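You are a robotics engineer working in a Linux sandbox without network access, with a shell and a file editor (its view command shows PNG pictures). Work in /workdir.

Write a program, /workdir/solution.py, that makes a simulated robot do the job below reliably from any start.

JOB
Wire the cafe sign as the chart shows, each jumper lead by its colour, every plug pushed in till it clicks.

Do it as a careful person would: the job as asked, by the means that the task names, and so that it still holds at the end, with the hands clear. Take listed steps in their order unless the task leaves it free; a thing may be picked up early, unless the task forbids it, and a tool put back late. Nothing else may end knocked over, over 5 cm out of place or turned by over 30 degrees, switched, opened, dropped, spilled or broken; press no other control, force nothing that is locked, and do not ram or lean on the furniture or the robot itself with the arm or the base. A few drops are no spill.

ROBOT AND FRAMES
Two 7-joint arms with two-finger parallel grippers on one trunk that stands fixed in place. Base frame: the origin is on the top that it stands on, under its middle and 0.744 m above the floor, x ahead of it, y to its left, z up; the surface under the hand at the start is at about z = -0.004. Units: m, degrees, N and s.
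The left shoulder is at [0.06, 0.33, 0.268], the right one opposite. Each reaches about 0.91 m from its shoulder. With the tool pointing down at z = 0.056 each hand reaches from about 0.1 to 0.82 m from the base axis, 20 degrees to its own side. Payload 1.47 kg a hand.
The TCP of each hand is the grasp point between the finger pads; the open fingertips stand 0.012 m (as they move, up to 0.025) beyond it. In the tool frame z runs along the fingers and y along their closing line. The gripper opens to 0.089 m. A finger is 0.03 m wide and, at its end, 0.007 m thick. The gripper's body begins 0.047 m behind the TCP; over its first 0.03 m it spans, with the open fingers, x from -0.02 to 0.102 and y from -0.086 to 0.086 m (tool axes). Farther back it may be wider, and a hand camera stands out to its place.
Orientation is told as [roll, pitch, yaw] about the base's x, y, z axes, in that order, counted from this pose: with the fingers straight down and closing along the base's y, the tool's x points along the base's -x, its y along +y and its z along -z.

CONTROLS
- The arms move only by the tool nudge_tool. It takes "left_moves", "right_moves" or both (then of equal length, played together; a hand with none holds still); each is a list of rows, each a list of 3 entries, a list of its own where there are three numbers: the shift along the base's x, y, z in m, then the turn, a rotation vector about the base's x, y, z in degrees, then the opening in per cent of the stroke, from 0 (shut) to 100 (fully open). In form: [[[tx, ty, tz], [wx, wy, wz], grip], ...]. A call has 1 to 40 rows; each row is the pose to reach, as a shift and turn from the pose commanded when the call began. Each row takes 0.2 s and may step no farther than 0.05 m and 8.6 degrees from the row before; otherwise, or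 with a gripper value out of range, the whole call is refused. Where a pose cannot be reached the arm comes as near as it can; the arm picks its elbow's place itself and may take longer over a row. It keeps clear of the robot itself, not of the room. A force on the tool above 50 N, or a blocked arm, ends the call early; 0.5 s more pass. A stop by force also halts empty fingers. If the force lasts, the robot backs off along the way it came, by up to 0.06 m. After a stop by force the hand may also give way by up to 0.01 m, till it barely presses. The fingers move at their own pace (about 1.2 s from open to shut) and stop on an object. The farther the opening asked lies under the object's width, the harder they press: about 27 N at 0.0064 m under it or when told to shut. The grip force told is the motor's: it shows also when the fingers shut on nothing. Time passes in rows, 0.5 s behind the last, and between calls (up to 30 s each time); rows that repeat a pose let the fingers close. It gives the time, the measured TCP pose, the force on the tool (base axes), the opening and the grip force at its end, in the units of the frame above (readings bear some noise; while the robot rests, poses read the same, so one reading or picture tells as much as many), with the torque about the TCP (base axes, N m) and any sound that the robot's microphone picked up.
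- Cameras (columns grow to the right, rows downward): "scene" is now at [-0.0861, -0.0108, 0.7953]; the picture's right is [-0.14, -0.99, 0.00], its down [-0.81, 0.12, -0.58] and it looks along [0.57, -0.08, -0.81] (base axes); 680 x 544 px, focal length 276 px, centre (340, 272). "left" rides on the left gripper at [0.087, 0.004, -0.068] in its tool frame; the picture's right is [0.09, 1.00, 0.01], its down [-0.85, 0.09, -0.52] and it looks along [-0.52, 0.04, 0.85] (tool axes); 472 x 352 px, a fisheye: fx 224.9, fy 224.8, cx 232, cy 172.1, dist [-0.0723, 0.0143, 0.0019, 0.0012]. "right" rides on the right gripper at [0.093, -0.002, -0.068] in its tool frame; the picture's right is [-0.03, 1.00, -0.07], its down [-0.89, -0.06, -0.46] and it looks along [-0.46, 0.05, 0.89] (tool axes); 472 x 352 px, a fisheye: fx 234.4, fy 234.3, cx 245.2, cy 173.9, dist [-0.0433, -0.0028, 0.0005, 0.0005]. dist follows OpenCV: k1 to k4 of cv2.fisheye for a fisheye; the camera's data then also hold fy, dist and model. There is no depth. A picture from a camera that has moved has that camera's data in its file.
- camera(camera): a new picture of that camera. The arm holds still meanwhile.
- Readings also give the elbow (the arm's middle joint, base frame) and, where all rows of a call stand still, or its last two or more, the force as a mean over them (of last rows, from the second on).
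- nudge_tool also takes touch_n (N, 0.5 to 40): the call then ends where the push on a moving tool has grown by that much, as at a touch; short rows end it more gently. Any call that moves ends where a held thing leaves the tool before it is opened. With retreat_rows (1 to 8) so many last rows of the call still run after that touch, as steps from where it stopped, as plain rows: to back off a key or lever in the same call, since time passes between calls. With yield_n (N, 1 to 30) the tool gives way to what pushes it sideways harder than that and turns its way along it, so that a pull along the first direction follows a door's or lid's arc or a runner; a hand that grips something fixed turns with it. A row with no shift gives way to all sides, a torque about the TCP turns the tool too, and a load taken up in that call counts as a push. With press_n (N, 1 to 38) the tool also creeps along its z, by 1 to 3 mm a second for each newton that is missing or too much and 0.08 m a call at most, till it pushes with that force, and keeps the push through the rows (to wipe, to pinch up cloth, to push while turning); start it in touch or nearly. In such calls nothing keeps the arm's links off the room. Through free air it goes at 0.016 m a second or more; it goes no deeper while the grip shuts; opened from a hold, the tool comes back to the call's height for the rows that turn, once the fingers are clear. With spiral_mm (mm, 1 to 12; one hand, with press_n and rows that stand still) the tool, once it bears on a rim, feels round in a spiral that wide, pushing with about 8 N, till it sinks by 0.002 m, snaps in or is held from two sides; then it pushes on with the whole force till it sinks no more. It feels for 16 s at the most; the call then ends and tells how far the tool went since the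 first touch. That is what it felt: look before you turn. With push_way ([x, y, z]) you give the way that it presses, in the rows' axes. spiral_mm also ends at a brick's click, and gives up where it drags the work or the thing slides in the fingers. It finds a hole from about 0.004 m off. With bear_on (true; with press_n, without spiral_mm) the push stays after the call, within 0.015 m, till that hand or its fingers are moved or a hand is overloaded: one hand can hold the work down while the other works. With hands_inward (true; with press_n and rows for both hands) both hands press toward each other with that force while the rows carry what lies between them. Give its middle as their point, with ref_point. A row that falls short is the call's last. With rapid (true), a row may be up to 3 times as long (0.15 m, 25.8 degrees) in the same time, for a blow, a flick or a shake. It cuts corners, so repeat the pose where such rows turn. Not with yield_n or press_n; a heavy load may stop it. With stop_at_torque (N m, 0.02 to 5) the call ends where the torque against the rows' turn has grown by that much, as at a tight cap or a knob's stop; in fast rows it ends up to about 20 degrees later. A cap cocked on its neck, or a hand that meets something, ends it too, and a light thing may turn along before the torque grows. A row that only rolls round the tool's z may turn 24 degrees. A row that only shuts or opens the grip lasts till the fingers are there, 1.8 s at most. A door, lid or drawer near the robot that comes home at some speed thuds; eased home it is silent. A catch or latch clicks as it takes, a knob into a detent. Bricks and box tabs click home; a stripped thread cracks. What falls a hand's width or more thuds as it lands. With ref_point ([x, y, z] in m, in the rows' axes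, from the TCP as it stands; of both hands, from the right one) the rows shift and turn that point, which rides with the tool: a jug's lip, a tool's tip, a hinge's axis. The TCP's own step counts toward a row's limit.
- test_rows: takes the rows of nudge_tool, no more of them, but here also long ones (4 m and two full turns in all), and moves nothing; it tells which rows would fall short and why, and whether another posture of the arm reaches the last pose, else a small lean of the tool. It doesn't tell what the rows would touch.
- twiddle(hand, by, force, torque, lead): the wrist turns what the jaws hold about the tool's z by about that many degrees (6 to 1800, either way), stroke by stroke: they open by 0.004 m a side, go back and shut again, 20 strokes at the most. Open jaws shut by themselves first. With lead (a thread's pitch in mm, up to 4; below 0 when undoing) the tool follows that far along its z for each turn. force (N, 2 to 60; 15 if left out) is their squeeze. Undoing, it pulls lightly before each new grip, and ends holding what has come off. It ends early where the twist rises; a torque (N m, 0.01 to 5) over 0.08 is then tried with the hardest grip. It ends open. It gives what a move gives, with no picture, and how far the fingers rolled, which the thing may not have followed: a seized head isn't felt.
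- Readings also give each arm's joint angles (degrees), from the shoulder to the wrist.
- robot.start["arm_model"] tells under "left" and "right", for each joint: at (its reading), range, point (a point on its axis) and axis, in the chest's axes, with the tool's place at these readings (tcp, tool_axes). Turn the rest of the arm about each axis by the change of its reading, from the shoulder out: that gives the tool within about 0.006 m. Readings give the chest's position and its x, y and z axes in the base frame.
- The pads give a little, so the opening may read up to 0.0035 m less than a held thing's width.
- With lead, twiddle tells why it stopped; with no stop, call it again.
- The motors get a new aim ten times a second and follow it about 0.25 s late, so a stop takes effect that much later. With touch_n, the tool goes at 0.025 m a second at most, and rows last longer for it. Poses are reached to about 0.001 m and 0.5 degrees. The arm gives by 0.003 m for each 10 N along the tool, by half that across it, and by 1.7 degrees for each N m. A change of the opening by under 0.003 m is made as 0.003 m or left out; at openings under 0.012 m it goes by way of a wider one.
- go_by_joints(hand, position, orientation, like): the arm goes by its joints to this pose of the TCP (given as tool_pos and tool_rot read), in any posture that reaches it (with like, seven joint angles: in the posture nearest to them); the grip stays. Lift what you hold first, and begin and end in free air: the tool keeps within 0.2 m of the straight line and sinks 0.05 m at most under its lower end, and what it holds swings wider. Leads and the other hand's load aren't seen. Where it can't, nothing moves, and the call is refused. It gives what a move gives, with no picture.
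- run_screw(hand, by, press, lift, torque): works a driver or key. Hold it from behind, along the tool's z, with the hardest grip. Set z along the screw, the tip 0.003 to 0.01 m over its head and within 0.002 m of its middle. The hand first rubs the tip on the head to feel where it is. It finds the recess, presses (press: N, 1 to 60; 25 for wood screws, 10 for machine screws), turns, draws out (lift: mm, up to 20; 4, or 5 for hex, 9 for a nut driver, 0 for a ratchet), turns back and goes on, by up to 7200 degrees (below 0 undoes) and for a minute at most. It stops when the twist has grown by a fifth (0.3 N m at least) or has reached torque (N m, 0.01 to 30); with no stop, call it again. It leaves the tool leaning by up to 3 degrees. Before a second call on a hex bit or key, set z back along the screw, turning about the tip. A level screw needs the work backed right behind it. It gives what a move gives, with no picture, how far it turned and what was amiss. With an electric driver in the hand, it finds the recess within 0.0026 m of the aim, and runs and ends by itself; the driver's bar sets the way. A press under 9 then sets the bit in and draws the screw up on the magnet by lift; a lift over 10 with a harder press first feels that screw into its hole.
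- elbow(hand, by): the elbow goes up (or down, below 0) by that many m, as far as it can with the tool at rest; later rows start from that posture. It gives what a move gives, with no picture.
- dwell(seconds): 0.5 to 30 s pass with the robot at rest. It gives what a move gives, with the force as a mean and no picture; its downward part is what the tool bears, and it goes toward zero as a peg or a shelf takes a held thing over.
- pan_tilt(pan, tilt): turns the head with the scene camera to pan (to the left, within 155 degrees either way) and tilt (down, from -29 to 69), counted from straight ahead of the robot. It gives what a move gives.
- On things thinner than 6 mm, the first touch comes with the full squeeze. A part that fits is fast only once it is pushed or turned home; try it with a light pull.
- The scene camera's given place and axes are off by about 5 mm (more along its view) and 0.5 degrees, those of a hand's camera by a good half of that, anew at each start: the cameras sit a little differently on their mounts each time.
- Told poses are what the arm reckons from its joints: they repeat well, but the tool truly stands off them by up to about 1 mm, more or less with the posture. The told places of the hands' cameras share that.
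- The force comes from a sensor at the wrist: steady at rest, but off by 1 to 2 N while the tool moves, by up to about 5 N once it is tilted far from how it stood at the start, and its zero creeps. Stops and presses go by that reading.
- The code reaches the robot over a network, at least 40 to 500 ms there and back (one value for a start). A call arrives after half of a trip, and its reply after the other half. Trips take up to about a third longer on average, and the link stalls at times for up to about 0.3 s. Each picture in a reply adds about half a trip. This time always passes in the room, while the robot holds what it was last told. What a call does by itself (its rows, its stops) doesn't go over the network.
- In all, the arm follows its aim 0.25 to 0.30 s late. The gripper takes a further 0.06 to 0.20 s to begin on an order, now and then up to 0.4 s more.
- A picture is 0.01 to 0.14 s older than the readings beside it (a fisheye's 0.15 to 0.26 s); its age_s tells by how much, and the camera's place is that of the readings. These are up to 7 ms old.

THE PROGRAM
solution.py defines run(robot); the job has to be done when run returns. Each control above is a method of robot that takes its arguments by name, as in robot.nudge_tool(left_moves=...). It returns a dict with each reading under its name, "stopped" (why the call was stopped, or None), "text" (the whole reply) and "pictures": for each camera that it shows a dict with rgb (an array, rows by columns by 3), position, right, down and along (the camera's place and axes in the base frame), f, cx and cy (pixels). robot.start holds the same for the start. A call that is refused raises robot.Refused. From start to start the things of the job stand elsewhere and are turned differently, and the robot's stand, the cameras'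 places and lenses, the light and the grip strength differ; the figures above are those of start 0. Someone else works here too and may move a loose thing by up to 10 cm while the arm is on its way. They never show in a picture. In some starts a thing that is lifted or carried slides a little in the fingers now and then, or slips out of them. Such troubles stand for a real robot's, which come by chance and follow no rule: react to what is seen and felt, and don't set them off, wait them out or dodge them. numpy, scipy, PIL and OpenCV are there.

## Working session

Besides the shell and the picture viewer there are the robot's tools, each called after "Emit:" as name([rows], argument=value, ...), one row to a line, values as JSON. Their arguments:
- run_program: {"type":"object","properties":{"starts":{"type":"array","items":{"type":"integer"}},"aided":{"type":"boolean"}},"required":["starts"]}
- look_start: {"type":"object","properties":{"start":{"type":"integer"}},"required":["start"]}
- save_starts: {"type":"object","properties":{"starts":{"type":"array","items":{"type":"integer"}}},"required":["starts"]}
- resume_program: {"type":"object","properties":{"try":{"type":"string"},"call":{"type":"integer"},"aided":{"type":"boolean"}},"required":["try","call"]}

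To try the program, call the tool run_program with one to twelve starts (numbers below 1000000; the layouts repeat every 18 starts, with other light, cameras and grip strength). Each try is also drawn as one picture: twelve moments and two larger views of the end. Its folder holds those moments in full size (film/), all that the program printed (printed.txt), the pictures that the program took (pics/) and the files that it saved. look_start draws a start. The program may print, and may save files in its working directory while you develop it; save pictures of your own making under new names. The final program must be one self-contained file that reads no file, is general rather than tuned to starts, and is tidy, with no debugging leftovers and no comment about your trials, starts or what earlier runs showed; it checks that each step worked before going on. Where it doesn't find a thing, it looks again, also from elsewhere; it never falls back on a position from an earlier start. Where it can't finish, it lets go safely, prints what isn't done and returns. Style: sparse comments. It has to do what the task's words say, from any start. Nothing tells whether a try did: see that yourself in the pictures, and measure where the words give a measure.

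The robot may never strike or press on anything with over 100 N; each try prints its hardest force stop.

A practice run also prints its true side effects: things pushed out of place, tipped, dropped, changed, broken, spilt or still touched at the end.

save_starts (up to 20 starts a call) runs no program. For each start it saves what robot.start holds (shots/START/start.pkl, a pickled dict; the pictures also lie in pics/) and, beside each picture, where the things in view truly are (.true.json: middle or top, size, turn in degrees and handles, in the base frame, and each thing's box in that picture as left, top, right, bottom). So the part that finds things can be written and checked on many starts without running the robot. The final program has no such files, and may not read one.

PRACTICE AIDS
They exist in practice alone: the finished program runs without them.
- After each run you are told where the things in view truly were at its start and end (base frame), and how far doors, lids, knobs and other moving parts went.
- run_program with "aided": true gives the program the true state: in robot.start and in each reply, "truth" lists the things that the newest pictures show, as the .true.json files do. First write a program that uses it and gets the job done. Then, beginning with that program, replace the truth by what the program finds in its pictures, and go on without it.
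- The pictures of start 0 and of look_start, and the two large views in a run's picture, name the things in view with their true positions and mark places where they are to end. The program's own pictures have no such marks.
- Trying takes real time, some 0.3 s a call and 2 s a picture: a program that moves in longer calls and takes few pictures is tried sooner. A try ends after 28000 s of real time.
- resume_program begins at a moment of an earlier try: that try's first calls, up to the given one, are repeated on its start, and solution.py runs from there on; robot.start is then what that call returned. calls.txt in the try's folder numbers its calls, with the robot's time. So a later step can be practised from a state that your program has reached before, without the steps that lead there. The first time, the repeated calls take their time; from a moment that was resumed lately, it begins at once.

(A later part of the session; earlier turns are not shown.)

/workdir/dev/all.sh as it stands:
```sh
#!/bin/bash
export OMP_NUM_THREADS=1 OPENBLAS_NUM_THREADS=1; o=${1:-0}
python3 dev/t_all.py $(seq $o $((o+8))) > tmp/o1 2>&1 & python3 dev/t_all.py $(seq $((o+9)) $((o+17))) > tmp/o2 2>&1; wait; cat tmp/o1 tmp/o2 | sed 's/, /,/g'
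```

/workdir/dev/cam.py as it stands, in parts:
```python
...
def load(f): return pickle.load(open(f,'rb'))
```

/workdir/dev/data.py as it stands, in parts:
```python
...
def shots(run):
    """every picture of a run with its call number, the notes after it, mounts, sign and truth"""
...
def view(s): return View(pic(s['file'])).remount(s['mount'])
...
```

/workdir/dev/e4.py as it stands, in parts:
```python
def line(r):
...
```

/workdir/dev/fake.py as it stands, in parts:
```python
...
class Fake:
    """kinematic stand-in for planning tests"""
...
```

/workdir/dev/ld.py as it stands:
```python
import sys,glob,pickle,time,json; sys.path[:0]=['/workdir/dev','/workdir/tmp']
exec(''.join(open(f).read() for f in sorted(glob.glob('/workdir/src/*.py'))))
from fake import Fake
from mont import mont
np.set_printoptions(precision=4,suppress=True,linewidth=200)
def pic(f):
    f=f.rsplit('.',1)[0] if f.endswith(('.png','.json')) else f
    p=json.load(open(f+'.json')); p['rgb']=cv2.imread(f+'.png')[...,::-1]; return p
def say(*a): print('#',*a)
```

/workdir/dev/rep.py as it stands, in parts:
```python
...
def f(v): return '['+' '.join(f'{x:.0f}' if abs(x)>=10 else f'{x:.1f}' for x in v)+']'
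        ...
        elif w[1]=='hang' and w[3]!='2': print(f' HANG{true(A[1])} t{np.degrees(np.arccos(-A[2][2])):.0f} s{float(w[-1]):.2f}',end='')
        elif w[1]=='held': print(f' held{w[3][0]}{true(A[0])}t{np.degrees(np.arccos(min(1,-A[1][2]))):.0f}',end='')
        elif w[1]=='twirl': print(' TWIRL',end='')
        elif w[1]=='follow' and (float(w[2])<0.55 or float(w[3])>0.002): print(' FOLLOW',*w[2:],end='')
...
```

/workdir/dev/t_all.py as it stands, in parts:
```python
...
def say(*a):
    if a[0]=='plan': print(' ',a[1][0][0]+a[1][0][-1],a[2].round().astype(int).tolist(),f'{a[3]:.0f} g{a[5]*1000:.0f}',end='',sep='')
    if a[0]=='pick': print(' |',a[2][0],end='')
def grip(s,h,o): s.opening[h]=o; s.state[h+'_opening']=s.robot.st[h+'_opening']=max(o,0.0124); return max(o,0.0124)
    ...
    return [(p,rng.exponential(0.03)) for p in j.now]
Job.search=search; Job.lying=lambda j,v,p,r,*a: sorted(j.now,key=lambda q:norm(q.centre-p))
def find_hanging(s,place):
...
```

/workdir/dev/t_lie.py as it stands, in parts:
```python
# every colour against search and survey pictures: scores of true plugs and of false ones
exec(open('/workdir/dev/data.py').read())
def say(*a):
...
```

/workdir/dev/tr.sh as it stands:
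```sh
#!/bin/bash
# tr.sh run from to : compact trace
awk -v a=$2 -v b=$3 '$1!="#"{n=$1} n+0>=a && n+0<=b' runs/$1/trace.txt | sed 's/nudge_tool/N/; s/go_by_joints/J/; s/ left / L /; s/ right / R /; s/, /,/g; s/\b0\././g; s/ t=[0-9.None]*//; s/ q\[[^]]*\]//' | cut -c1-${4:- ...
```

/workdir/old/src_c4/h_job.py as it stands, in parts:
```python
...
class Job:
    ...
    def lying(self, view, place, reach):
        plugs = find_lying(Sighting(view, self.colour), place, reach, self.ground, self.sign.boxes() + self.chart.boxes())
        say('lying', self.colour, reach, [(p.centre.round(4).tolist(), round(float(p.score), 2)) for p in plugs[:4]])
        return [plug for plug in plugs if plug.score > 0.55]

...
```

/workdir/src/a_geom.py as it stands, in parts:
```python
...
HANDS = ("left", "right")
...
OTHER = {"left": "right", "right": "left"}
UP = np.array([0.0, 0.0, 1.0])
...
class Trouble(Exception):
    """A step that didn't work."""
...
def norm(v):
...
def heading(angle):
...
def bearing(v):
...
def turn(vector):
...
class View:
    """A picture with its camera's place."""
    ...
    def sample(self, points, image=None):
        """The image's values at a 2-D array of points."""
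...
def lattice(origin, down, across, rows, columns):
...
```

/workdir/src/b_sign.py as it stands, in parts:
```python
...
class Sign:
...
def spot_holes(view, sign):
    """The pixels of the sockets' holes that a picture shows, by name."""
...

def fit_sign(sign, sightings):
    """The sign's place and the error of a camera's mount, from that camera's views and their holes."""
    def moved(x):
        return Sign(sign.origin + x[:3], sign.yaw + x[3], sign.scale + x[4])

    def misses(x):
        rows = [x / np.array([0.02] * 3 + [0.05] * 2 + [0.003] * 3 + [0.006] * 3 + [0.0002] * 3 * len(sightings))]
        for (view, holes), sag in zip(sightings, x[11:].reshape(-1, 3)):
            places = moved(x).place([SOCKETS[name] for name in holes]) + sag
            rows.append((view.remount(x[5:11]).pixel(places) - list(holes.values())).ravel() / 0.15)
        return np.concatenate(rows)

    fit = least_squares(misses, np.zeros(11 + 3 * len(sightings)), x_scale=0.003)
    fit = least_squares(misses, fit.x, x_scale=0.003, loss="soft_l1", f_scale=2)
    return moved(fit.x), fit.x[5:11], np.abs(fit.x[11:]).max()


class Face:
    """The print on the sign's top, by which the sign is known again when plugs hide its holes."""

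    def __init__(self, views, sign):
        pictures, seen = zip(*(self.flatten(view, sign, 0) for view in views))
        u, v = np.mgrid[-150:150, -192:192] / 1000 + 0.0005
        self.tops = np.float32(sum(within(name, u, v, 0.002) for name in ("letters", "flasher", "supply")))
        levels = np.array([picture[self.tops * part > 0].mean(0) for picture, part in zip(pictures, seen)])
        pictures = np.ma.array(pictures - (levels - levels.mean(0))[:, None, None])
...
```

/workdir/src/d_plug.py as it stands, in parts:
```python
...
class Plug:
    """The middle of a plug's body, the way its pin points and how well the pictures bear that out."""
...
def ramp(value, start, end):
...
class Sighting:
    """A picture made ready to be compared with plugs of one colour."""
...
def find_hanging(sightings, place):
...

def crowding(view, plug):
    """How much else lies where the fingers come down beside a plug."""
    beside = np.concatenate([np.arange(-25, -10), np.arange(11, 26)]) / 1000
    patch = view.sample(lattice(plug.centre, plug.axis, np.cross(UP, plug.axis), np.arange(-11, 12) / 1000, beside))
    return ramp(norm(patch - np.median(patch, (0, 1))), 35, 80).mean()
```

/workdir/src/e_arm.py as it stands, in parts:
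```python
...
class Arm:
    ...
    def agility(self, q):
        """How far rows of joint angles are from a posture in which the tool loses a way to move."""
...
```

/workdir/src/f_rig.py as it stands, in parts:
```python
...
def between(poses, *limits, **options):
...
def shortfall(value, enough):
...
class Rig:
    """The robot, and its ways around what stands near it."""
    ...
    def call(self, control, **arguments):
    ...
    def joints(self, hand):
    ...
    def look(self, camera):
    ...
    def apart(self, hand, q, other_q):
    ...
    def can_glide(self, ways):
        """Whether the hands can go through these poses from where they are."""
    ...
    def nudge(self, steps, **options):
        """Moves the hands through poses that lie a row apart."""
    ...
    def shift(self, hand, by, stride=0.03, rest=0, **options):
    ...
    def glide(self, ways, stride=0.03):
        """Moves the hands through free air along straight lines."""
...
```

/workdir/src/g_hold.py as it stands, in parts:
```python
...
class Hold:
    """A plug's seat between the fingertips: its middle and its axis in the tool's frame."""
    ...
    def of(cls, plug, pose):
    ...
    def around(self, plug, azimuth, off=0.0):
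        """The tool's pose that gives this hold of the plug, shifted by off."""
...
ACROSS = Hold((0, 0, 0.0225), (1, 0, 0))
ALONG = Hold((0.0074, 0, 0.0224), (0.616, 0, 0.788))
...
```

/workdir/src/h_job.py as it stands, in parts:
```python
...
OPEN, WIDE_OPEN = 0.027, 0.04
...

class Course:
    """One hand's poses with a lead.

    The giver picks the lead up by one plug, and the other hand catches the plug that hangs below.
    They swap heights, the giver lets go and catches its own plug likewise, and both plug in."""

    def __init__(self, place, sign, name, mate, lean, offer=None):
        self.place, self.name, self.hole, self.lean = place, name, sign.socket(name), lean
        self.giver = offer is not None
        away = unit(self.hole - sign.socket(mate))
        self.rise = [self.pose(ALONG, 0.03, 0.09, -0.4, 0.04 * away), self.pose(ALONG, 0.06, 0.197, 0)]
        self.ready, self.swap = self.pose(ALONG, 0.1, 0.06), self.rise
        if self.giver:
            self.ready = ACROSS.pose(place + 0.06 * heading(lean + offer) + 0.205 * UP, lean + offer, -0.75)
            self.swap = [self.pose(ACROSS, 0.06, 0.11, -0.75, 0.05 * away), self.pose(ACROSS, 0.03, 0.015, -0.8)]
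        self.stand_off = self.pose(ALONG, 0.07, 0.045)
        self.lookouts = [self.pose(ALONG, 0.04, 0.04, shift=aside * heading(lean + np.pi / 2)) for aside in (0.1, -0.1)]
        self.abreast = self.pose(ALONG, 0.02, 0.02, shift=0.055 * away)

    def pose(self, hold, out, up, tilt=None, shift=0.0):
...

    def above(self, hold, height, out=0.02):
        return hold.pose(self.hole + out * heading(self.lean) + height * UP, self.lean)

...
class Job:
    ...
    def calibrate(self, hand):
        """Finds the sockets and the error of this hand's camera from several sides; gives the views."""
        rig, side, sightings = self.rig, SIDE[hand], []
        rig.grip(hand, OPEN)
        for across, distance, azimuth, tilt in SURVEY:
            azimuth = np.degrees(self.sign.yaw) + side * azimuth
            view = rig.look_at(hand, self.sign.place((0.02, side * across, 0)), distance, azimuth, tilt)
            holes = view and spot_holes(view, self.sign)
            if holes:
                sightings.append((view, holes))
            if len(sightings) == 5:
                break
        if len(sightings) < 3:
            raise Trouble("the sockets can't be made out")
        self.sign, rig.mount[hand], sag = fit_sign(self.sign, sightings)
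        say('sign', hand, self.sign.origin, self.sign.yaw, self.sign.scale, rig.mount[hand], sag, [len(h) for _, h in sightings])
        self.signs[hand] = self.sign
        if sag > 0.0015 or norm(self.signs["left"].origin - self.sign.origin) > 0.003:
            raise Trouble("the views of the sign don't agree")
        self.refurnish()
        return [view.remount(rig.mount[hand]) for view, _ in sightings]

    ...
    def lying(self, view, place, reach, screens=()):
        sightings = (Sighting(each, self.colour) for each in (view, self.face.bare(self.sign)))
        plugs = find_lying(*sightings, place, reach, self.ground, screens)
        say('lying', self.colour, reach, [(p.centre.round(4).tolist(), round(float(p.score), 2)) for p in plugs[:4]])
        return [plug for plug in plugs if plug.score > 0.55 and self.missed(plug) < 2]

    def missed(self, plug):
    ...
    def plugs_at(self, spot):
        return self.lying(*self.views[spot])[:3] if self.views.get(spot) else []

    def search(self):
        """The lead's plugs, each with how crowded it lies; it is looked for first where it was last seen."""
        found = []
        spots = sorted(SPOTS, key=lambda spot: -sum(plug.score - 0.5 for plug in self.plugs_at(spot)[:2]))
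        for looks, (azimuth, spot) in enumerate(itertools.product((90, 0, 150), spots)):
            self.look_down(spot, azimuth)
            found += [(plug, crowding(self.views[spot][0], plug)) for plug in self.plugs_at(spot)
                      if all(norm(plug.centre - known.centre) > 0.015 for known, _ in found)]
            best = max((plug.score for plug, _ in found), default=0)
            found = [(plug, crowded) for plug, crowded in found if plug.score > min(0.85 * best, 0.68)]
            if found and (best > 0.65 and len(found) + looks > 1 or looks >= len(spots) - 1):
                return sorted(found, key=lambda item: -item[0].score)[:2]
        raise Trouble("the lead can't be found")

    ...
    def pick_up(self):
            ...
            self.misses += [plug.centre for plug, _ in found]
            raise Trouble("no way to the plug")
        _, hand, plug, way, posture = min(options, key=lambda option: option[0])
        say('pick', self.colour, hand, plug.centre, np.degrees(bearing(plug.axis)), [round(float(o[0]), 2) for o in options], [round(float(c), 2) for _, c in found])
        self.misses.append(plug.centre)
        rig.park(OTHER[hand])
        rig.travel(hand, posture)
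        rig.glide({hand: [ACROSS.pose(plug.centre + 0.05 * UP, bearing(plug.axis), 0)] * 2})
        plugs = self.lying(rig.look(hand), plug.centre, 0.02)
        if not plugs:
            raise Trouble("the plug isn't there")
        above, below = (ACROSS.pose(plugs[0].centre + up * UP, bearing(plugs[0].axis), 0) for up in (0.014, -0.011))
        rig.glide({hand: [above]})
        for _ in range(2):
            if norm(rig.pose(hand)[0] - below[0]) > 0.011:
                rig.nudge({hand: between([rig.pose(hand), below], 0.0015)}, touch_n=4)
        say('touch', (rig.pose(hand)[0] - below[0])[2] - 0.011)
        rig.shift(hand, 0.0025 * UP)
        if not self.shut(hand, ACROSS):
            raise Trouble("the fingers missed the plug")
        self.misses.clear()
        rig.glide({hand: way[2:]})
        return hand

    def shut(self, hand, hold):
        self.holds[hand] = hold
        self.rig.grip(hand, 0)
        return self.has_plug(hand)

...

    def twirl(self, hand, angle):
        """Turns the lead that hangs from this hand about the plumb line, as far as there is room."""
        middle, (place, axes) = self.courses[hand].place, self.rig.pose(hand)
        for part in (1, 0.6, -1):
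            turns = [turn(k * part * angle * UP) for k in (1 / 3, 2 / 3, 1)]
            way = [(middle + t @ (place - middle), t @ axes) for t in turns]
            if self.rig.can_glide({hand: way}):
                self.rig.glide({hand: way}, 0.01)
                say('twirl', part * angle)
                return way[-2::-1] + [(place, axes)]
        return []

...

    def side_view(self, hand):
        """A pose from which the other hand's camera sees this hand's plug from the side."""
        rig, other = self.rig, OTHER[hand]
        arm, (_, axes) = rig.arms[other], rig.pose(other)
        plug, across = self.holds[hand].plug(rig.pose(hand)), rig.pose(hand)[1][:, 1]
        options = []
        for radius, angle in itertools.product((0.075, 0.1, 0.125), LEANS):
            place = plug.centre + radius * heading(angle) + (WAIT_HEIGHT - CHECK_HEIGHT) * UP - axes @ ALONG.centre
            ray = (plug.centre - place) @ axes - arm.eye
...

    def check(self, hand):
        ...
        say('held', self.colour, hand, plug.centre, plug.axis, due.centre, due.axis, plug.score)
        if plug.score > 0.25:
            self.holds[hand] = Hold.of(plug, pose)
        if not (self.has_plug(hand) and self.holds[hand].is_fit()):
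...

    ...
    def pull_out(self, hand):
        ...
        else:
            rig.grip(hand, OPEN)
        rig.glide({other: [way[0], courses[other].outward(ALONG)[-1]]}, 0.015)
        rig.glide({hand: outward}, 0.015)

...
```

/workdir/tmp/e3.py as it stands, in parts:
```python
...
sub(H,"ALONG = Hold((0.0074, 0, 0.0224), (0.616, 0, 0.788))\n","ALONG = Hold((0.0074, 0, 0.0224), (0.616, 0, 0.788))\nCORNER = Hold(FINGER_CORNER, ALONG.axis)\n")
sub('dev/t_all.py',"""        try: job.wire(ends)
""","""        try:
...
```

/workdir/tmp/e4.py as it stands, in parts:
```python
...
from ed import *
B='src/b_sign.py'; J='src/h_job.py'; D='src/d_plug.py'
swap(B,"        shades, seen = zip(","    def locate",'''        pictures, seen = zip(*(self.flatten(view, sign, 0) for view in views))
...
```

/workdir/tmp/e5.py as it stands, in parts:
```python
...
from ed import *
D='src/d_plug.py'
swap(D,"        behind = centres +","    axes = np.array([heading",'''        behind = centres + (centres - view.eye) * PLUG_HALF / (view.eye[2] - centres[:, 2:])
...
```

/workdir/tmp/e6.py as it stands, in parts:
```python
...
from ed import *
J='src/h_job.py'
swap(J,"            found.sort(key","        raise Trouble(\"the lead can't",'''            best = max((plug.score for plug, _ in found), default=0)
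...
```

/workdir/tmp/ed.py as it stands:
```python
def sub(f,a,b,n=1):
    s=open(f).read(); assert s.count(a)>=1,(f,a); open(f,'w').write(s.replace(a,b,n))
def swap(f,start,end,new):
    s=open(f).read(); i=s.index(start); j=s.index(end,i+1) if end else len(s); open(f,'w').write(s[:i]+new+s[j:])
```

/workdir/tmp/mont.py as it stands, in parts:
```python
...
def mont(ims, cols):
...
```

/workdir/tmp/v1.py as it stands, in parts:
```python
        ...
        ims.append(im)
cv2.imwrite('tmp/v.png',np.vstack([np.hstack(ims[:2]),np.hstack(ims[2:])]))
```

```bash
cd /workdir && python3 dev/rep.py runs/020_start6 runs/020_start16 runs/020_start17
```

```text
== runs/020_start6
red@77 hover [-2.6 -2.0 -0.8]T90 HANG[-0.5 -0.6 0.5]T3 t3 s0.93 HANG[-0.1 0.4 -0.6]T15 t15 s0.93 heldl[-0.2 0.4 0.6]T1t2 heldr[-0.4 0.1 -0.1]T1t2 {s 10N[0.7 -0.9 -7.5]} heldl[0.4 0.1 0.9]T2t1 {s 9N[0.5 1.1 -7.1]}
yellow@161 hover [-1.7 3.7 -0.9]T90 HANG[1.3 2.1 -1.0]T4 t3 s0.73 HANG[-0.1 0.2 -0.4]T15 t15 s0.78 heldl[-0.4 -0.2 0.6]T1t4 heldr[-0.2 0.1 -0.3]T1t1 {s 11N[0.5 -0.4 -7.9]} heldl[-0.4 -0.2 0.1]T3t1 {s 9N[-0.1 -0.5 -6.4]}
green@257 hover [-0.5 -0.9 -0.6]T90 HANG[0.9 0.5 1.0]T13 t10 s0.78 HANG[0.0 -0.9 -0.7]T12 t10 s0.77 HANG[-0.9 -1.4 0.2]T12 t9 s0.78 HANG[-0.9 -2.0 0.1]T12 t9 s0.78 HANG[0.7 0.8 -0.1]T11 t11 s0.71 heldl[3.3 6.0 1.8]T2t18 heldr[-0.8 -0.2 0.2]T0t0 {s 15N[0.5 -0.3 -6.7]} heldl[6.9 20 2.7]T2t2 !!380 # trouble the plug sits badly in the fingers !!395 # trouble a hand fell short TWIRL HANG[0.9 0.4 -0.1]T21 t22 s0.68 heldl[-0.3 1.4 0.2]T1t3 heldr[-0.6 0.4 -0.8]T1t2 {N 15N[0.1 0.8 -0.2]} {N 15N[2.0 -1.0 -0.3]} {N 16N[-3.0 0.5 1.2]} {s 15N[0.9 -0.6 -7.1]} heldl[0.0 1.4 1.0]T2t0 {s 13N[-0.3 2.1 -6.8]}
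blue@484 hover [-1.9 -0.3 -0.8]T90 HANG[-0.1 0.5 -0.9]T20 t19 s0.68 TWIRL HANG[-0.5 -0.5 0.6]T20 t19 s0.85 heldl[0.1 0.4 0.1]T3t1 heldr[-0.3 0.4 -0.7]T3t2 {s 12N[-0.4 0.4 -8.2]} heldl[0.0 0.1 -0.1]T4t0 {s 19N[0.2 -0.5 -8.0]}
white@583 hover [4.0 -0.6 -1.0]T89 HANG[0.9 -0.3 0.0]T14 t15 s0.48 HANG[-0.3 1.5 -0.7]T16 t14 s0.65 FOLLOW 0.5047000050544739 0.0007 heldl[1.2 -0.1 -0.9]T0t0 heldr[-0.9 0.4 -0.9]T2t2 {s 19N[-1.3 0.4 -8.4]} heldl[0.2 0.4 -0.7]T2t0 {s 14N[1.7 0.6 -8.5]}
== runs/020_start16
red@75 hover [-1.5 0.9 0.3]T90 HANG[-0.2 0.2 0.6]T5 t5 s0.86 HANG[-0.7 -0.1 -0.4]T13 t14 s0.77 heldl[0.5 -0.2 0.9]T0t1 heldr[-1.0 0.1 0.4]T0t2 {s 15N[0.0 -0.1 -7.5]} heldl[0.8 -0.1 1.0]T2t0 {s 8N[0.3 -0.2 -7.3]}
yellow@161 hover [-0.3 -0.1 0.2]T90 HANG[-0.4 -1.1 -0.3]T27 t28 s0.68 TWIRL !!215 # trouble a hand fell short TWIRL !!235 # trouble a hand fell short TWIRL !!255 # trouble a hand fell short TWIRL !!275 # trouble a hand fell short TWIRL !!295 # trouble a hand fell short hover [-3.3 -3.1 -5.0]T65 HANG[0.4 0.2 0.9]T23 t22 s0.83 TWIRL !!363 # trouble a hand fell short HANG[2.3 -2.0 -0.2]T30 t30 s0.64 heldl[-0.2 0.0 0.3]T1t1 heldr[0.2 -0.1 0.5]T1t0 {s 16N[0.7 -0.7 -8.0]} heldl[0.4 0.1 0.8]T0t0 {s 19N[0.4 0.5 -8.2]}
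green@429 hover [-1.6 0.2 0.3]T90 HANG[-0.1 0.2 0.6]T3 t3 s0.68 HANG[-0.5 0.1 0.8]T13 t13 s0.68 heldl[0.4 1.5 1.8]T1t7 heldr[-0.5 -0.6 0.6]T2t1 {s 12N[0.6 -0.5 -8.1]} heldl[0.6 1.1 0.4]T8t1 {N 12N[0.7 -0.4 -0.1]} {N 13N[0.3 1.4 0.3]} {s 32N[-0.9 -0.1 -9.4]}
blue@553 hover [0.1 0.3 0.0]T90 HANG[-0.1 -0.5 -0.1]T6 t6 s0.69 TWIRL HANG[0.0 -0.3 0.3]T19 t17 s0.75 heldl[0.8 0.1 0.6]T3t2 heldr[-0.6 -0.7 0.2]T0t1 {s 8N[0.4 -0.1 -8.1]} heldl[0.2 -0.6 0.8]T1t0 {s 10N[0.5 -0.2 -6.4]}
white@650 hover [-1.5 1.9 0.4]T90 HANG[0.1 -0.5 -0.9]T9 t9 s0.54 HANG[-1.0 -0.2 0.1]T12 t13 s0.61 heldl[-0.3 0.9 -1.0]T1t6 heldr[-0.5 0.8 -2.3]T3t2 {s 18N[-0.5 0.6 -11]} heldl[-0.1 1.0 -0.8]T6t1 {s 16N[-0.9 -0.3 -8.5]}
== runs/020_start17
red@76 hover [-3.8 -1.8 -0.1]T90 HANG[-0.2 0.0 -0.3]T6 t5 s0.84 HANG[0.0 -0.4 -1.3]T15 t16 s0.72 heldl[0.6 1.1 -0.8]T1t1 heldr[-0.6 -1.8 -1.4]T2t2 {s 13N[-0.1 -0.4 -8.3]} heldl[0.4 0.8 -0.7]T0t1 {s 14N[0.7 1.0 -8.6]}
yellow@170 hover [1.8 -2.9 -0.1]T90 HANG[-0.7 -0.6 -1.2]T4 t4 s0.76 HANG[-0.1 -0.4 -0.6]T15 t14 s0.88 heldl[0.2 -0.7 -2.4]T1t1 heldr[-1.1 0.4 -0.1]T1t4 {s 16N[0.3 1.2 -7.4]} heldl[0.8 -0.8 -0.7]T1t0 {s 8N[1.2 -0.7 -7.0]}
green@258 hover [1.8 0.5 -0.1]T90 HANG[-0.6 -0.2 0.3]T3 t4 s0.77 HANG[-0.2 0.1 0.5]T10 t11 s0.72 heldl[0.3 1.3 -0.6]T1t2 heldr[1.9 -1.3 -0.4]T4t1 {s 16N[0.8 -0.4 -7.2]} heldl[0.3 1.6 -0.8]T3t0 {s 17N[0.4 2.3 -7.6]}
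blue@360 hover [-0.4 -0.1 -0.1]T90 HANG[1.4 -0.1 -0.2]T17 t18 s0.72 TWIRL HANG[-0.1 -1.1 0.2]T20 t20 s0.87 heldl[0.6 0.3 0.0]T3t1 heldr[0.7 -0.5 0.3]T1t0 {s 8N[0.5 0.1 -7.4]} heldl[0.8 0.0 -0.4]T3t0 {s 12N[0.5 -0.4 -7.2]}
white@456 hover [4.1 -0.2 -0.3]T90 HANG[0.5 -0.4 -1.2]T9 t9 s0.62 HANG[0.5 -0.7 0.0]T9 t8 s0.55 heldl[-0.2 -0.7 -0.1]T3t1 heldr[1.3 -0.5 -1.1]T4t0 {s 13N[-0.9 0.8 -7.5]} heldl[0.3 0.2 -1.0]T3t0 {s 10N[-0.5 0.0 -6.2]}
```

```bash
cd /workdir && dev/tr.sh 020_start6 288 303 190 | grep -v "camera\|dwell"; echo ...; dev/tr.sh 020_start6 340 395 190 | grep -v "camera\|dwell" | sed 's/ F\[.*\] op/ op/' | awk 'NR<8 || NR%2==0 || /#/'
```

```text
290 N L  [.5988,.0638,.2559] [.0,-38.1,-104.9] F[.5,.1,.6] op .0396 g0.1 | [.437,.074,.399]y-120t47 [.491,.035,.2]y-135t13
# hang green 2 [.49,.0441,.1938] [.4915,.0358,.2001] [.1242,.1713,-.9774] .8023
293 N L  [.5101,.1197,.2612] [.1,-37.7,-105.2] F[.7,-.1,.3] op .0396 g0.1 | [.437,.074,.399]y-120t47 [.491,.035,.199]y-135t13
294 N L  [.4992,.0683,.2491] [4.7,-26.4,-107.6] F[.7,.3,.3] op .0396 g0.0 | [.437,.074,.399]y-120t47 [.49,.035,.199]y-135t13
# hang green 3 [.49,.0441,.1938] [.4909,.0355,.2] [.1014,.1425,-.9846] .7824
296 N L  [.4909,.04,.2228] [3.7,-28.5,-107.1] F[.7,.0,.4] op .0396 g0.1 | [.437,.074,.399]y-120t47 [.483,.023,.199]y-150t15
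297 N L  [.4901,.0401,.2225] [4.1,-28.9,-107.3] F[.8,.0,.4] op .0396 g0.0 | [.437,.074,.399]y-120t47 [.48,.019,.199]y-147t12
298 N L  [.4901,.0401,.2225] [4.1,-28.9,-107.3] F[.9,.0,.6] op .0 g22.8 | [.437,.074,.399]y-120t47 [.483,.007,.201]y-143t9
299 N L  [.4902,.0401,.2225] [4.1,-28.9,-107.3] F[.8,-.1,.3] op .04 g0.2 | [.437,.074,.399]y-120t47 [.482,.017,.199]y-148t12
300 N L  [.4057,.1161,.2568] [.2,-37.7,-104.6] F[.7,.4,.5] op .04 g0.1 | [.437,.074,.399]y-120t47 [.487,.033,.199]y-136t12
303 N L  [.5993,.0643,.2558] [-.2,-37.9,-105.2] F[.7,.0,.6] op .04 g0.1 | [.437,.074,.399]y-120t47 [.487,.033,.199]y-136t12
...
340 N R  [.3976,-.0175,.2561] [.3,-38.2,-29.7] op .0396 g0.1 | [.466,.04,.202]y-7t11 [.5,.084,.381]y-129t39
343 N R  [.4982,.1545,.2562] [-.1,-38.1,-30.2] op .0396 g0.2 | [.466,.04,.202]y-7t11 [.5,.084,.381]y-129t39
# hang green 2 [.49,.0441,.1938] [.4661,.041,.2016] [-.0109,.1902,-.9817] .718
346 N R  [.4227,.0828,.2615] [.0,-37.9,-30.0] op .0396 g0.0 | [.466,.04,.202]y-7t11 [.5,.084,.381]y-129t39
347 N R  [.4334,.0563,.2492] [10.4,-31.3,-36.2] op .0396 g0.0 | [.466,.04,.202]y-7t11 [.5,.084,.381]y-129t39
# hang green 3 [.49,.0441,.1938] [.4667,.0408,.2019] [.0459,.1797,-.9827] .7125
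349 N R  [.4587,.0401,.224] [12.9,-34.5,-37.4] op .0396 g0.0 | [.466,.04,.202]y-7t11 [.5,.084,.381]y-129t39
350 N R  [.4584,.0411,.2244] [12.0,-34.6,-37.0] op .0396 g0.1 | [.466,.04,.202]y-7t11 [.5,.084,.381]y-129t39
352 N L  [.5422,.1027,.2364] [.3,-37.8,-105.3] op .0137 g27.3 | [.431,.02,.214]y-31t1 [.533,.075,.217]y-124t2
354 N R  [.4886,.0964,.1951] [-.1,-38.3,-30.0] op .013 g27.9 | [.499,.09,.173]y-31t0 [.509,.145,.131]y-124t2
# follow .7232000231742859 .0004
# held green L [.5123,.151,.1328] [.1374,.2678,-.9536] [.5161,.1652,.1284] [.0029,.0003,-1.0] .2356
358 N L  [.5186,.1736,.1959] [-.2,-37.9,-104.9] op .0137 g27.2 | [.396,.083,.129]y-31t0 [.51,.145,.177]y-124t2
362 N L  [.5178,.1735,.1963] [-.2,-37.8,-104.6] op .0137 g27.6 | [.396,.083,.128]y-31t0 [.509,.145,.177]y-124t2
# follow .7657999992370605 .0007
# held green R [.3952,.0828,.1282] [.0055,.0009,-1.0] [.3926,.0846,.1281] [.0001,.0031,-1.0] .294
364 N R  [.3997,.0804,.106] [-.2,-37.6,-30.0] op .013 g28.2 | [.41,.074,.084]y-31t0 [.51,.144,.132]y-124t2
366 N R  [.3994,.0803,.0878] [-.1,-37.6,-30.0] op .013 g27.6 | [.41,.074,.066]y-31t0 [.51,.144,.132]y-124t2
368 N R  [.3997,.0805,.0846] [-.1,-38.0,-29.8] op .013 g27.8 | [.41,.074,.063]y-30t0 [.51,.144,.132]y-124t2
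370 N R  [.3999,.0804,.0838] [.1,-38.0,-29.8] op .013 g27.7 | [.41,.074,.062]y-30t0 [.51,.144,.132]y-124t2
372 N R  [.4,.08,.0825] [.4,-38.1,-30.0] op .013 g28.7 | [.41,.074,.061]y-30t0 [.51,.144,.132]y-124t2
374 N R  [.3996,.08,.0797] [.8,-38.1,-30.2] op .013 g28.4 | [.41,.074,.058]y-30t1 [.51,.144,.132]y-124t2 {'heard': 'snap'}
# push snap load 15.1 force [.6,.5,15.1]
375 N R  [.4,.0803,.0797] [.0,-37.8,-29.6] op .013 g27.9 | [.41,.074,.058]y-30t0 [.51,.144,.132]y-124t2
# peck LETTER A True [.0,.0,-.6] [-.3,-.3,1.3] [.5,-.3,-6.7]
376 N R  [.4002,.0803,.0805] [.0,-37.8,-29.6] op .0266 g0.1 | [.41,.074,.058]y-30t0 [.51,.144,.132]y-124t2
378 N L  [.5182,.1733,.1508] [.4,-37.4,-104.9] op .0137 g28.2 | [.41,.074,.058]y-30t0 [.51,.145,.131]y-123t2
# follow .7294999957084656 .0006
# held green L [.5169,.1652,.1337] [.0431,-.0037,-.9991] [.5163,.1655,.1288] [.007,.0047,-1.0] .4515
# trouble the plug sits badly in the fingers
382 N L {'touch_n': 3} [.5182,.1733,.0884] [.4,-37.4,-104.9] op .0137 g28.0 | [.41,.074,.058]y-30t0 [.51,.145,.069]y-123t2
384 N L  [.5278,.2106,.203] [.3,-37.5,-105.0] op .0274 g0.1 | [.41,.074,.058]y-30t0 [.502,.153,.059]y-113t50
386 N L  [.526,.202,.2257] [.4,-38.1,-105.2] op .0274 g0.1 | [.41,.074,.058]y-30t0 [.502,.153,.059]y-113t50
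# follow .7264999747276306 .0006
389 N R  [.4023,.0784,.0781] [-.3,-38.1,-29.9] op .0266 g0.0 | [.41,.074,.058]y-30t0 [.502,.153,.059]y-113t50
391 N L  [.5151,.1381,.0805] [.1,-38.2,-105.1] op .0 g21.5 | [.41,.074,.058]y-30t0 [.502,.153,.059]y-113t50
393 N R  [.4023,.0785,.0783] [-.2,-38.1,-29.9] op .013 g27.2 | [.41,.074,.058]y-30t1 [.504,.157,.059]y-97t46
395 N L  [.525,.2012,.2138] [-.3,-37.6,-104.7] op .0 g21.3 | [.41,.074,.085]y-30t1 [.504,.157,.059]y-96t46
# trouble a hand fell short
```

```bash
cd /workdir && cat > dev/pics.py <<'E'
# pics.py run scale cols call... : montage of the pictures taken at these calls
exec(open('/workdir/dev/data.py').read())
S=shots('runs/'+sys.argv[1]); sc=float(sys.argv[2]); ims=[]
for n in map(int,sys.argv[4:]):
    s=min(S,key=lambda s:abs(s['n']-n)); im=cv2.resize(cv2.imread(s['file']),None,fx=sc,fy=sc,interpolation=cv2.INTER_CUBIC); cv2.putText(im,f"{s['n']} {s['hand']}",(3,14),0,0.5,(0,255,255),1); ims.append(im)
cv2.imwrite('tmp/v.png',mont(ims,int(sys.argv[3])))
E
grep "^# pick blue\|^# touch" runs/020_start13/trace.txt | cut -c1-120; grep -B1 "^# lying blue 0.02" runs/020_start13/trace.txt | cut -c1-60 | head -6; python3 dev/pics.py 020_start13 1 3 360 373 395
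```

```text
# touch -0.0037
# touch -0.0038
# touch -0.0038
# pick blue left [0.5988, 0.2593, 0.0044] -21.662 [5.79, 5.47] [0.21, 0.27]
# touch 0.0065
# pick blue left [0.3536, 0.3011, 0.0045] -163.8324 [6.1, 15.37] [0.23, 0.26]
# touch 0.0065
# pick blue left [0.5989, 0.259, 0.0044] -20.6323 [15.77, 15.25] [0.21, 0.25]
# pick blue left [0.3536, 0.3013, 0.0045] -164.9669 [15.88] [0.23]
# touch -0.0038
373 t=None camera left 
# lying blue 0.02 [([0.5978, 0.2598, 0.0043], 0.86), ([0.619
--
394 t=None camera left 
# lying blue 0.02 [([0.3548, 0.3017, 0.0042], 0.84), ([0.340
--
```

View /workdir/tmp/v.png

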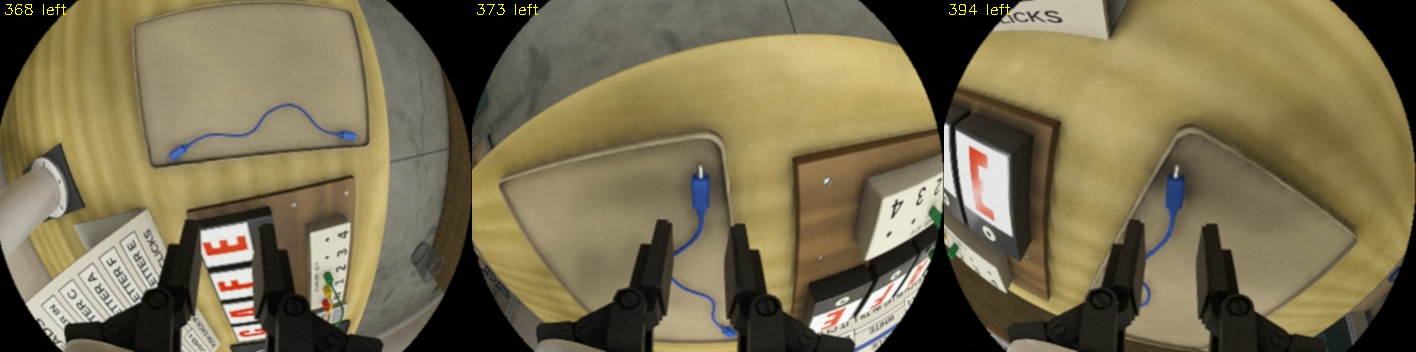

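```bash
cd /workdir && grep "^# plan" runs/020_start16/trace.txt | head -2; dev/tr.sh 020_start16 209 215 190 | grep -v "camera\|dwell"; python3 - <<'E'
exec(open('/workdir/dev/data.py').read())
log=pickle.load(open('runs/020_start16/log.pkl','rb')); f=Fake(globals(),16); rig=Rig(f)
for n,name,kw,rep in log[214:216]:
    rig.state.update(rep); print(n,name,rep['left_joint angles'],rep['right_joint angles'],rig.apart('left',rig.joints('left'),rig.joints('right')),[rig.arms[h].agility(rig.joints(h)) for h in HANDS],{k:v for k,v in rep.items() if not k.startswith(('left_','right_','chest','head','truth'))})
print([ (k,v[-1]) for k,v in kw.items()])
S=[s for s in shots('runs/020_start5') if s['hand']=='right'][:5]
sg=S[0]['sign']; si=[(View(pic(s['file'])),) for s in S]; si=[(v,spot_holes(v,sg)) for v, in si]
import inspect
src=open('src/b_sign.py').read(); src=src[src.index('def fit_sign'):src.index('class Face')].replace('np.abs(fit.x[11:]).max()','fit.x[11:].reshape(-1,3)*1000,fit.fun[26:]*0.15'); exec(src)
o=fit_sign(sg,si); print(o[2].round(1)); print(o[3].std(),abs(o[3]).max()); print([(s['n'],np.round(s['state']['right_joint angles']).tolist()) for s in S])
E
dev/tr.sh 020_start5 44 62 130
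```

```text
# plan ('FLASHER IN', 'SUPPLY') [90.0, -75.0] 0.8357 [0.749, 0.1374] 0.0634 0.44
# plan ('FLASHER 1', 'LETTER C') [75.0, 135.0] 3.023 [1.0943, 0.2336] 0.0347 0.44
211 N L  [.5491,-.0579,.2544] [.2,-38.3,-105.3] F[-.2,.0,-.4] op .0403 g0.0 | [.441,-.079,.202]y17t20 [.441,-.019,.389]y58t38
# hang yellow 2 [.44,-.0786,.1913] [.4416,-.0784,.2019] [.1813,.2977,-.9373] .8446
214 N L  [.46,-.0033,.2587] [.1,-37.9,-105.0] F[-.8,.0,-.6] op .0403 g0.1 | [.441,-.079,.202]y17t20 [.441,-.019,.389]y58t38
215 N L  [.4574,-.014,.2568] [1.5,-33.6,-105.8] F[-.5,.3,-.7] op .0403 g0.0 | [.441,-.079,.202]y17t20 [.441,-.019,.389]y58t38 {'left hand out of reach,approached as far as the arm can': 'row
# trouble a hand fell short
214 nudge_tool [16.1, 3.0, 10.2, 115.8, 43.0, 60.7, 79.7] [61.8, 5.1, -25.1, 81.2, 2.1, 94.4, -52.6] [0.0179] [array([0.1239]), array([0.0859])] {'stopped': None, 't': 339.2, "left joints allow a turn about the tool's z of": [250.0, -90.0]}
215 nudge_tool [18.0, 2.8, 11.4, 115.5, 38.2, 57.8, 84.3] [61.8, 5.1, -25.1, 81.2, 2.1, 94.4, -52.6] [-0.0048] [array([0.1213]), array([0.0859])] {'stopped': None, 't': 340.0, 'left hand out of reach, approached as far as the arm can': 'row 1 (row 1: the arm would meet the other arm; short by 0.005 m and 2.0 degrees)', "left joints allow a turn about the tool's z of": [260.0, -90.0]}
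[('left_moves', [[-0.012884349830868447, -0.045449541359129736, -0.008348973503328083], [17.334049727940076, -10.496861195778157, -0.053181315532808845], 45.04504504504504])]
[[-1.6  0.1 -1.4]
 [ 0.6 -0.1  0.1]
 [ 0.1 -0.  -0. ]
 [-0.  -0.1  0.5]
 [-0.   0.1  0. ]]
0.1911642765208533 0.6831458341605982
[(49, [42.0, 14.0, -1.0, 97.0, -3.0, 66.0, -136.0]), (53, [113.0, -46.0, -71.0, 120.0, -46.0, 78.0, -141.0]), (57, [116.0, -74.0, -87.0, 103.0, -32.0, 76.0, -76.0]), (63, [110.0, -39.0, -72.0, 142.0, -58.0, 51.0, 58.0]), (67, [111.0, -50.0, -80.0, 119.0, -27.0, 67.0, 114.0])]
44 J L  [.4077,.5677,.3067] [1.8,-2.2,-176.8] F[.2,-.1,-.3] op .0269 g0.1 dq 2.4
45 J R  [.5134,-.4023,.354] [8.1,-2.5,-124.2] F[-.4,-.3,.6] op .0272 g0.0 dq .4
46 J R  [.5491,-.1824,.3241] [4.4,-10.1,-62.4] F[-.4,-.3,.5] op .0272 g0.1 dq 2.9
47 J R  [.4873,.0336,.244] [.0,-4.1,-1.4] F[-.3,.0,.3] op .0272 g0.0 dq 1.0
48 dwell None 
49 camera R 
50 J R  [.4738,-.0982,.3925] [-3.5,-19.7,5.5] F[.2,-.2,.5] op .0272 g0.0 dq 3.0
51 J R  [.4752,-.1633,.2447] [-.1,-4.2,18.5] F[.0,.3,.5] op .0272 g0.0 dq 2.1
52 dwell None 
53 camera R 
54 J R  [.5155,-.1841,.238] [16.9,14.8,-24.0] F[-.6,.5,-.7] op .0272 g0.0 dq 1.2
55 J R  [.5534,-.2079,.2021] [-.3,43.9,-71.6] F[.0,1.2,-1.8] op .0272 g0.1 dq 1.2
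56 dwell None 
57 camera R 
58 J R  [.5293,-.1749,.2093] [-11.1,28.6,-98.4] F[.0,.8,-1.1] op .0272 g0.0 dq 1.6
59 J R  [.4989,-.1435,.2058] [-9.3,17.0,-120.4] F[.0,.7,-.4] op .0272 g0.1 dq 2.6
60 J R  [.4625,-.1157,.1899] [-3.7,13.1,-141.1] F[-.2,.3,-.4] op .0272 g0.1 dq 3.5
61 J R  [.418,-.0962,.1611] [.1,15.6,-161.3] F[.2,.2,-.1] op .0272 g0.0 dq 4.3
62 dwell None 
```

```bash
cd /workdir && cat > tmp/e7.py <<'E'
import sys; sys.path.insert(0,'tmp')
from ed import *
J='src/h_job.py'; D='src/d_plug.py'
sub(J,'if sag > 0.0015 or norm(self.signs["left"].origin - self.sign.origin) > 0.003:','if sag > 0.004 or norm(self.signs["left"].origin - self.sign.origin) > 0.005:')
swap(J,"    def twirl(self","    def side_view",'''    def approach(self, hand, plug, twirled, twirls):
        """By how much more to twirl the hanging lead, and the azimuth from which to take its plug then."""
        course, holder = self.courses[hand], self.rig.pose(OTHER[hand])

        def cost(option):
            twirl, aside = option
            side = course.lean + aside - twirl
            # A pin that points toward the hand brings the hand's back against the cable.
            return (max(plug.axis @ heading(side), 0) + 0.08 * abs(aside) + 0.12 * abs(twirl) ** 0.5
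                    + sum(shortfall(abs(side - twirled - tried), 1.2) for tried in course.tried))

        for twirl, aside in sorted(itertools.product(twirls, (0, 0.35, -0.35, 0.7, -0.7)), key=cost):
            way = [course.stand_off, *(course.lookouts if twirl else ()), course.stand_off,
                   *reach_for(Plug(*course.spun((plug.centre, plug.axis), twirl)), course.lean + aside)]
            if self.rig.can_glide({hand: way, OTHER[hand]: [course.spun(holder, twirl)] * len(way)}):
                return twirl, course.lean + aside
        return 0, course.lean

    def catch(self, hand):
        """Takes the plug that hangs from the other hand."""
        rig, other, course = self.rig, OTHER[hand], self.courses[hand]
        holder, twirled, twirl = rig.pose(other), 0, 0
        for _ in range(6):
            rig.grip(hand, WIDE_OPEN)
            sightings = []
            for lookout, seconds in zip(course.lookouts, (4, 0.5)):
                rig.glide({hand: [course.stand_off, lookout]})
                rig.call("dwell", seconds=seconds)
                sightings.append(Sighting(rig.look(hand), self.colour))
            plug = find_hanging(sightings, course.place)
            say('hang', self.colour, 2, course.place, plug.centre, plug.axis, plug.score)
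            rig.glide({hand: [course.stand_off]})
            seen = plug.score > 0.35
            twirls = ([0] if seen else []) + ([] if seen and twirl else [0.5, -0.5, 0.9, -0.9])
            twirl, azimuth = self.approach(hand, plug if seen else Plug(course.place, -UP), twirled, twirls)
            say('approach', twirl, azimuth - course.lean, plug.axis @ heading(azimuth - twirl))
            if twirl or not seen:
                twirled += twirl
                rig.glide({other: [course.spun(holder, twirled)]}, 0.01)
                continue
            rig.glide({hand: reach_for(plug, azimuth)[:1] * 3})
            plug = find_hanging(sightings + [Sighting(rig.look(hand), self.colour)], plug.centre)
            say('hang', self.colour, 3, course.place, plug.centre, plug.axis, plug.score)
            course.tried.append(azimuth - twirled)
            for _ in range(2):
                rig.glide({hand: reach_for(plug, azimuth)[1:] * 2}, 0.01)
            hold = Hold.of(plug, rig.pose(hand))
            if self.shut(hand, Hold(hold.centre * (1, 0, 1), hold.axis * (1, 0, 1))):
                return rig.glide({hand: [course.pose(ALONG, 0, 0.01)], other: [holder]}, 0.02)
        raise Trouble("the hanging plug can't be caught")

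''')
sub(J,'''    def above(self, hold''','''    def spun(self, pose, angle):
        """A pose turned about the hanging lead's plumb line."""
        return self.place + turn(angle * UP) @ (pose[0] - self.place), turn(angle * UP) @ pose[1]

    def above(self, hold''')
sub(J,"        self.giver = offer is not None\n","        self.giver, self.tried = offer is not None, []\n")
sub(J,'''class Course:''','''def reach_for(plug, azimuth):
    return [ALONG.around(plug, azimuth, 0.03 * heading(azimuth) + 0.025 * UP), ALONG.around(plug, azimuth)]


class Course:''')
sub(J,"        if plug.score > 0.25:\n            self.holds","        if plug.score > 0.12:\n            self.holds")
sub(J,'''        rig.glide({other: [way[0], courses''','''        rig.shift(other, 0.025 * UP, 0.005)
        rig.glide({other: [way[0], courses''')
swap(D,"def crowding(",None,'''def footholds(view, plug):
    """Places round a lying plug for the open fingers, each after how much else lies under them there; the freest first."""
    across, along = np.cross(UP, plug.axis), np.arange(-16, 17) / 1000
    beside = np.concatenate([np.arange(-23, -13), np.arange(14, 24)]) / 1000
    floor = np.median(view.sample(lattice(plug.centre, plug.axis, across, along, beside)), (0, 1))
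    places = []
    for back, aside in itertools.product((0, 0.005, 0.01), (0, 0.003, -0.003, 0.006, -0.006)):
        place = plug.centre - back * plug.axis + aside * across
        odd = norm(view.sample(lattice(place, plug.axis, across, along, beside)) - floor)
        places.append((ramp(odd, 25, 70).mean() + 3 * back + 5 * abs(aside), place))
    return sorted(places, key=lambda item: item[0])
''')
sub(J,"crowding(self.views[spot][0], plug))","footholds(self.views[spot][0], plug)[0][0])")
swap(J,"        plugs = self.lying(rig.look(hand), plug.centre","        self.misses.clear()",'''        view = rig.look(hand)
        plugs = self.lying(view, plug.centre, 0.02)
        if not plugs:
            raise Trouble("the plug isn't there")
        self.straddle(hand, plugs[0], [place for _, place in footholds(view, plugs[0])])
        if not self.shut(hand, ACROSS):
            raise Trouble("the fingers missed the plug")
''')
sub(J,'''    def shut(self''','''    def straddle(self, hand, plug, places):
        """Brings the fingertips down on both sides of a plug, at the first of these places where nothing stops them."""
        rig = self.rig
        for place in places[:1] + places[:0:-1]:
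            pass
        spread = [places[0]]
        for place in places:
            if norm(place - spread).min() > 0.0055:
                spread.append(place)
        for place in spread[:4] + spread[:1]:
            above, below = (ACROSS.pose(place + up * UP, bearing(plug.axis), 0) for up in (0.016, -0.011))
            rig.glide({hand: [above] * 2})
            rig.nudge({hand: between([above, below], 0.0015)}, touch_n=4)
            left = rig.pose(hand)[0][2] - below[0][2]
            say('touch', left - 0.011, (place - plug.centre) @ above[1])
            rig.shift(hand, 0.0025 * UP)
            if left < 0.0125:
                return

    def shut(self''')
sub(J,'''        for place in places[:1] + places[:0:-1]:
            pass
''','')
sub(J,"return [plug for plug in plugs if plug.score > 0.55 and self.missed(plug) < 2]","return [plug for plug in plugs if plug.score > 0.55]")
sub(J,"        return self.lying(*self.views[spot])[:3] if self.views.get(spot) else []","""        plugs = self.lying(*self.views[spot]) if self.views.get(spot) else []
        return [plug for plug in plugs if self.missed(plug) < 3][:3]""")
sub(J,'''        raise Trouble("the lead can't be found")''','''        self.misses.clear()
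        raise Trouble("the lead can't be found")''')
sub('dev/rep.py',"        elif w[1]=='twirl': print(' TWIRL',end='')","""        elif w[1]=='approach' and (float(w[2]) or float(w[3])): print(f' tw{float(w[2]):.1f}az{float(w[3]):.1f}/{float(w[4]):.2f}',end='')
        elif w[1]=='touch' and (float(w[2])>-0.002 or abs(A[0]).max()>0.001): print(f' touch{1000*float(w[2]):.1f}{f(1000*A[0][:2])}',end='')""")
sub('dev/rep.py',""":.0f}',end='')
        elif w[1]=='approach'""",""":.0f}s{100*float(w[-1]):.0f}',end='')
        elif w[1]=='approach'""")
sub('dev/t_all.py',"Job.search=search;","Job.straddle=lambda j,h,p,pl: j.rig.glide({h:[ACROSS.pose(p.centre,bearing(p.axis),0)]}); Job.search=search;")
sub('dev/t_all.py',"    if a[0]=='pick':","    if a[0]=='approach' and (a[1] or a[3]>0.15): print(f' t{a[1]}/{a[3]:.1f}',end='')\n    if a[0]=='pick':")
E
python3 tmp/e7.py && python3 - <<'E'
import glob,re,pickle,numpy as np
R=[]
for run in sorted(glob.glob('runs/019*')+glob.glob('runs/020*')):
    log={n:rep for n,_,_,rep in pickle.load(open(f'{run}/log.pkl','rb'))}
    for l in open(run+'/trace.txt'):
        if l[0].isdigit(): n=int(l.split()[0])
        if l.startswith('# held'):
            w=l.split(); A=[np.array(eval(x)) for x in re.findall(r'\[[-0-9., e]+\]',l)]
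            T=[t['centre'] for k in (n,n-1) for t in log[k].get('truth') or [] if t['name']==w[2]+' jumper plug']
            t=min(T,key=lambda t:np.linalg.norm(t-A[0])); R.append((float(w[-1]),1000*np.linalg.norm(t-A[0]),1000*np.linalg.norm(t-A[2]),w[2][0]))
print(len(R)); print(' '.join(f'{c}{s:.2f}:{a:.0f}/{b:.0f}' for s,a,b,c in sorted(R) if s<0.45 or a>3 or b>5))
E
```

```text
101
w0.12:2/2 w0.14:1/1 w0.19:1/1 w0.23:1/2 g0.24:7/22 w0.24:5/2 w0.24:2/1 w0.24:1/1 y0.26:1/3 w0.27:1/0 w0.27:2/1 w0.27:1/1 w0.28:0/13 w0.28:1/2 w0.28:1/1 g0.29:1/2 g0.29:1/4 w0.37:1/1 w0.38:1/1 g0.38:2/3 g0.41:2/2 g0.41:1/6 g0.44:1/2 y0.44:3/1 g0.44:1/3 g0.45:22/22 y0.52:1/6
```

```bash
cd /workdir && sed -i 's/if plug.score > 0.12:/if plug.score > 0.1:/' src/h_job.py && dev/all.sh 18 | sed 's/^\([0-9]*\) [^|]*|/\1/; s/F[N1-4]\[[^]]*\][0-9]* g[0-9]*//g'; python3 dev/rep.py runs/020_start15 | sed 's/ hover[^H]*//; s/ held[lr]\[[^]]*\]T[0-9]*t[0-9]*s[0-9]*//g'
```

```text
18 r  | l  | r  | l  | r  t-0.9/-0.1 22s
19 r  t0.9/0.1 | l  | r  | l  | r  19s
20 r  | l  | r  | l  | r  20s
21 r  | l  | r  | l  | r  18s
22 r  t0/0.3 | l  | r  t0.9/0.2 | l  | r  26s
23 r  | l  t-0.9/0.1 | r  | l  | r  t0.9/0.1 28s
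24 r  | l  t-0.5/0.2 t0/0.2 | r  t0/0.2 | l  | r  18s
25 r  | l  t-0.5/0.1 | r  t0.9/-0.0 | l  | r  22s
26 r  noside | l  | r  | l  t0.9/0.0 | r  20s
27 r  t-0.5/-0.0 | l  | r  | l  | r  21s
28 r  t0/0.2 | l  | r  | l  | r  t0.9/-0.0 20s
29 r  t0.9/0.0 | l  | r  | l  | r  19s
30 r  | l  | r  | l  t0/0.2 | r  20s
31 r  t0.5/0.0 | l  | r  | l  t-0.5/-0.0 | r  t-0.5/0.1 t0/0.2 20s
32 r  t0.9/-0.0 | l  | r  | l  | r  20s
33 r  | l  | r  | l  | r  22s
34 r  | l  | r  | l  | r  t-0.5/0.0 37s
35 r  | l  t0/0.2 | r  | l  | r  21s

== runs/020_start15
red@78Traceback (most recent call last):
  File "/workdir/dev/rep.py", line 25, in <module>
    elif w[1]=='touch' and (float(w[2])>-0.002 or abs(A[0]).max()>0.001): print(f' touch{1000*float(w[2]):.1f}{f(1000*A[0][:2])}',end='')
                                                      ~^^^
IndexError: list index out of range
```

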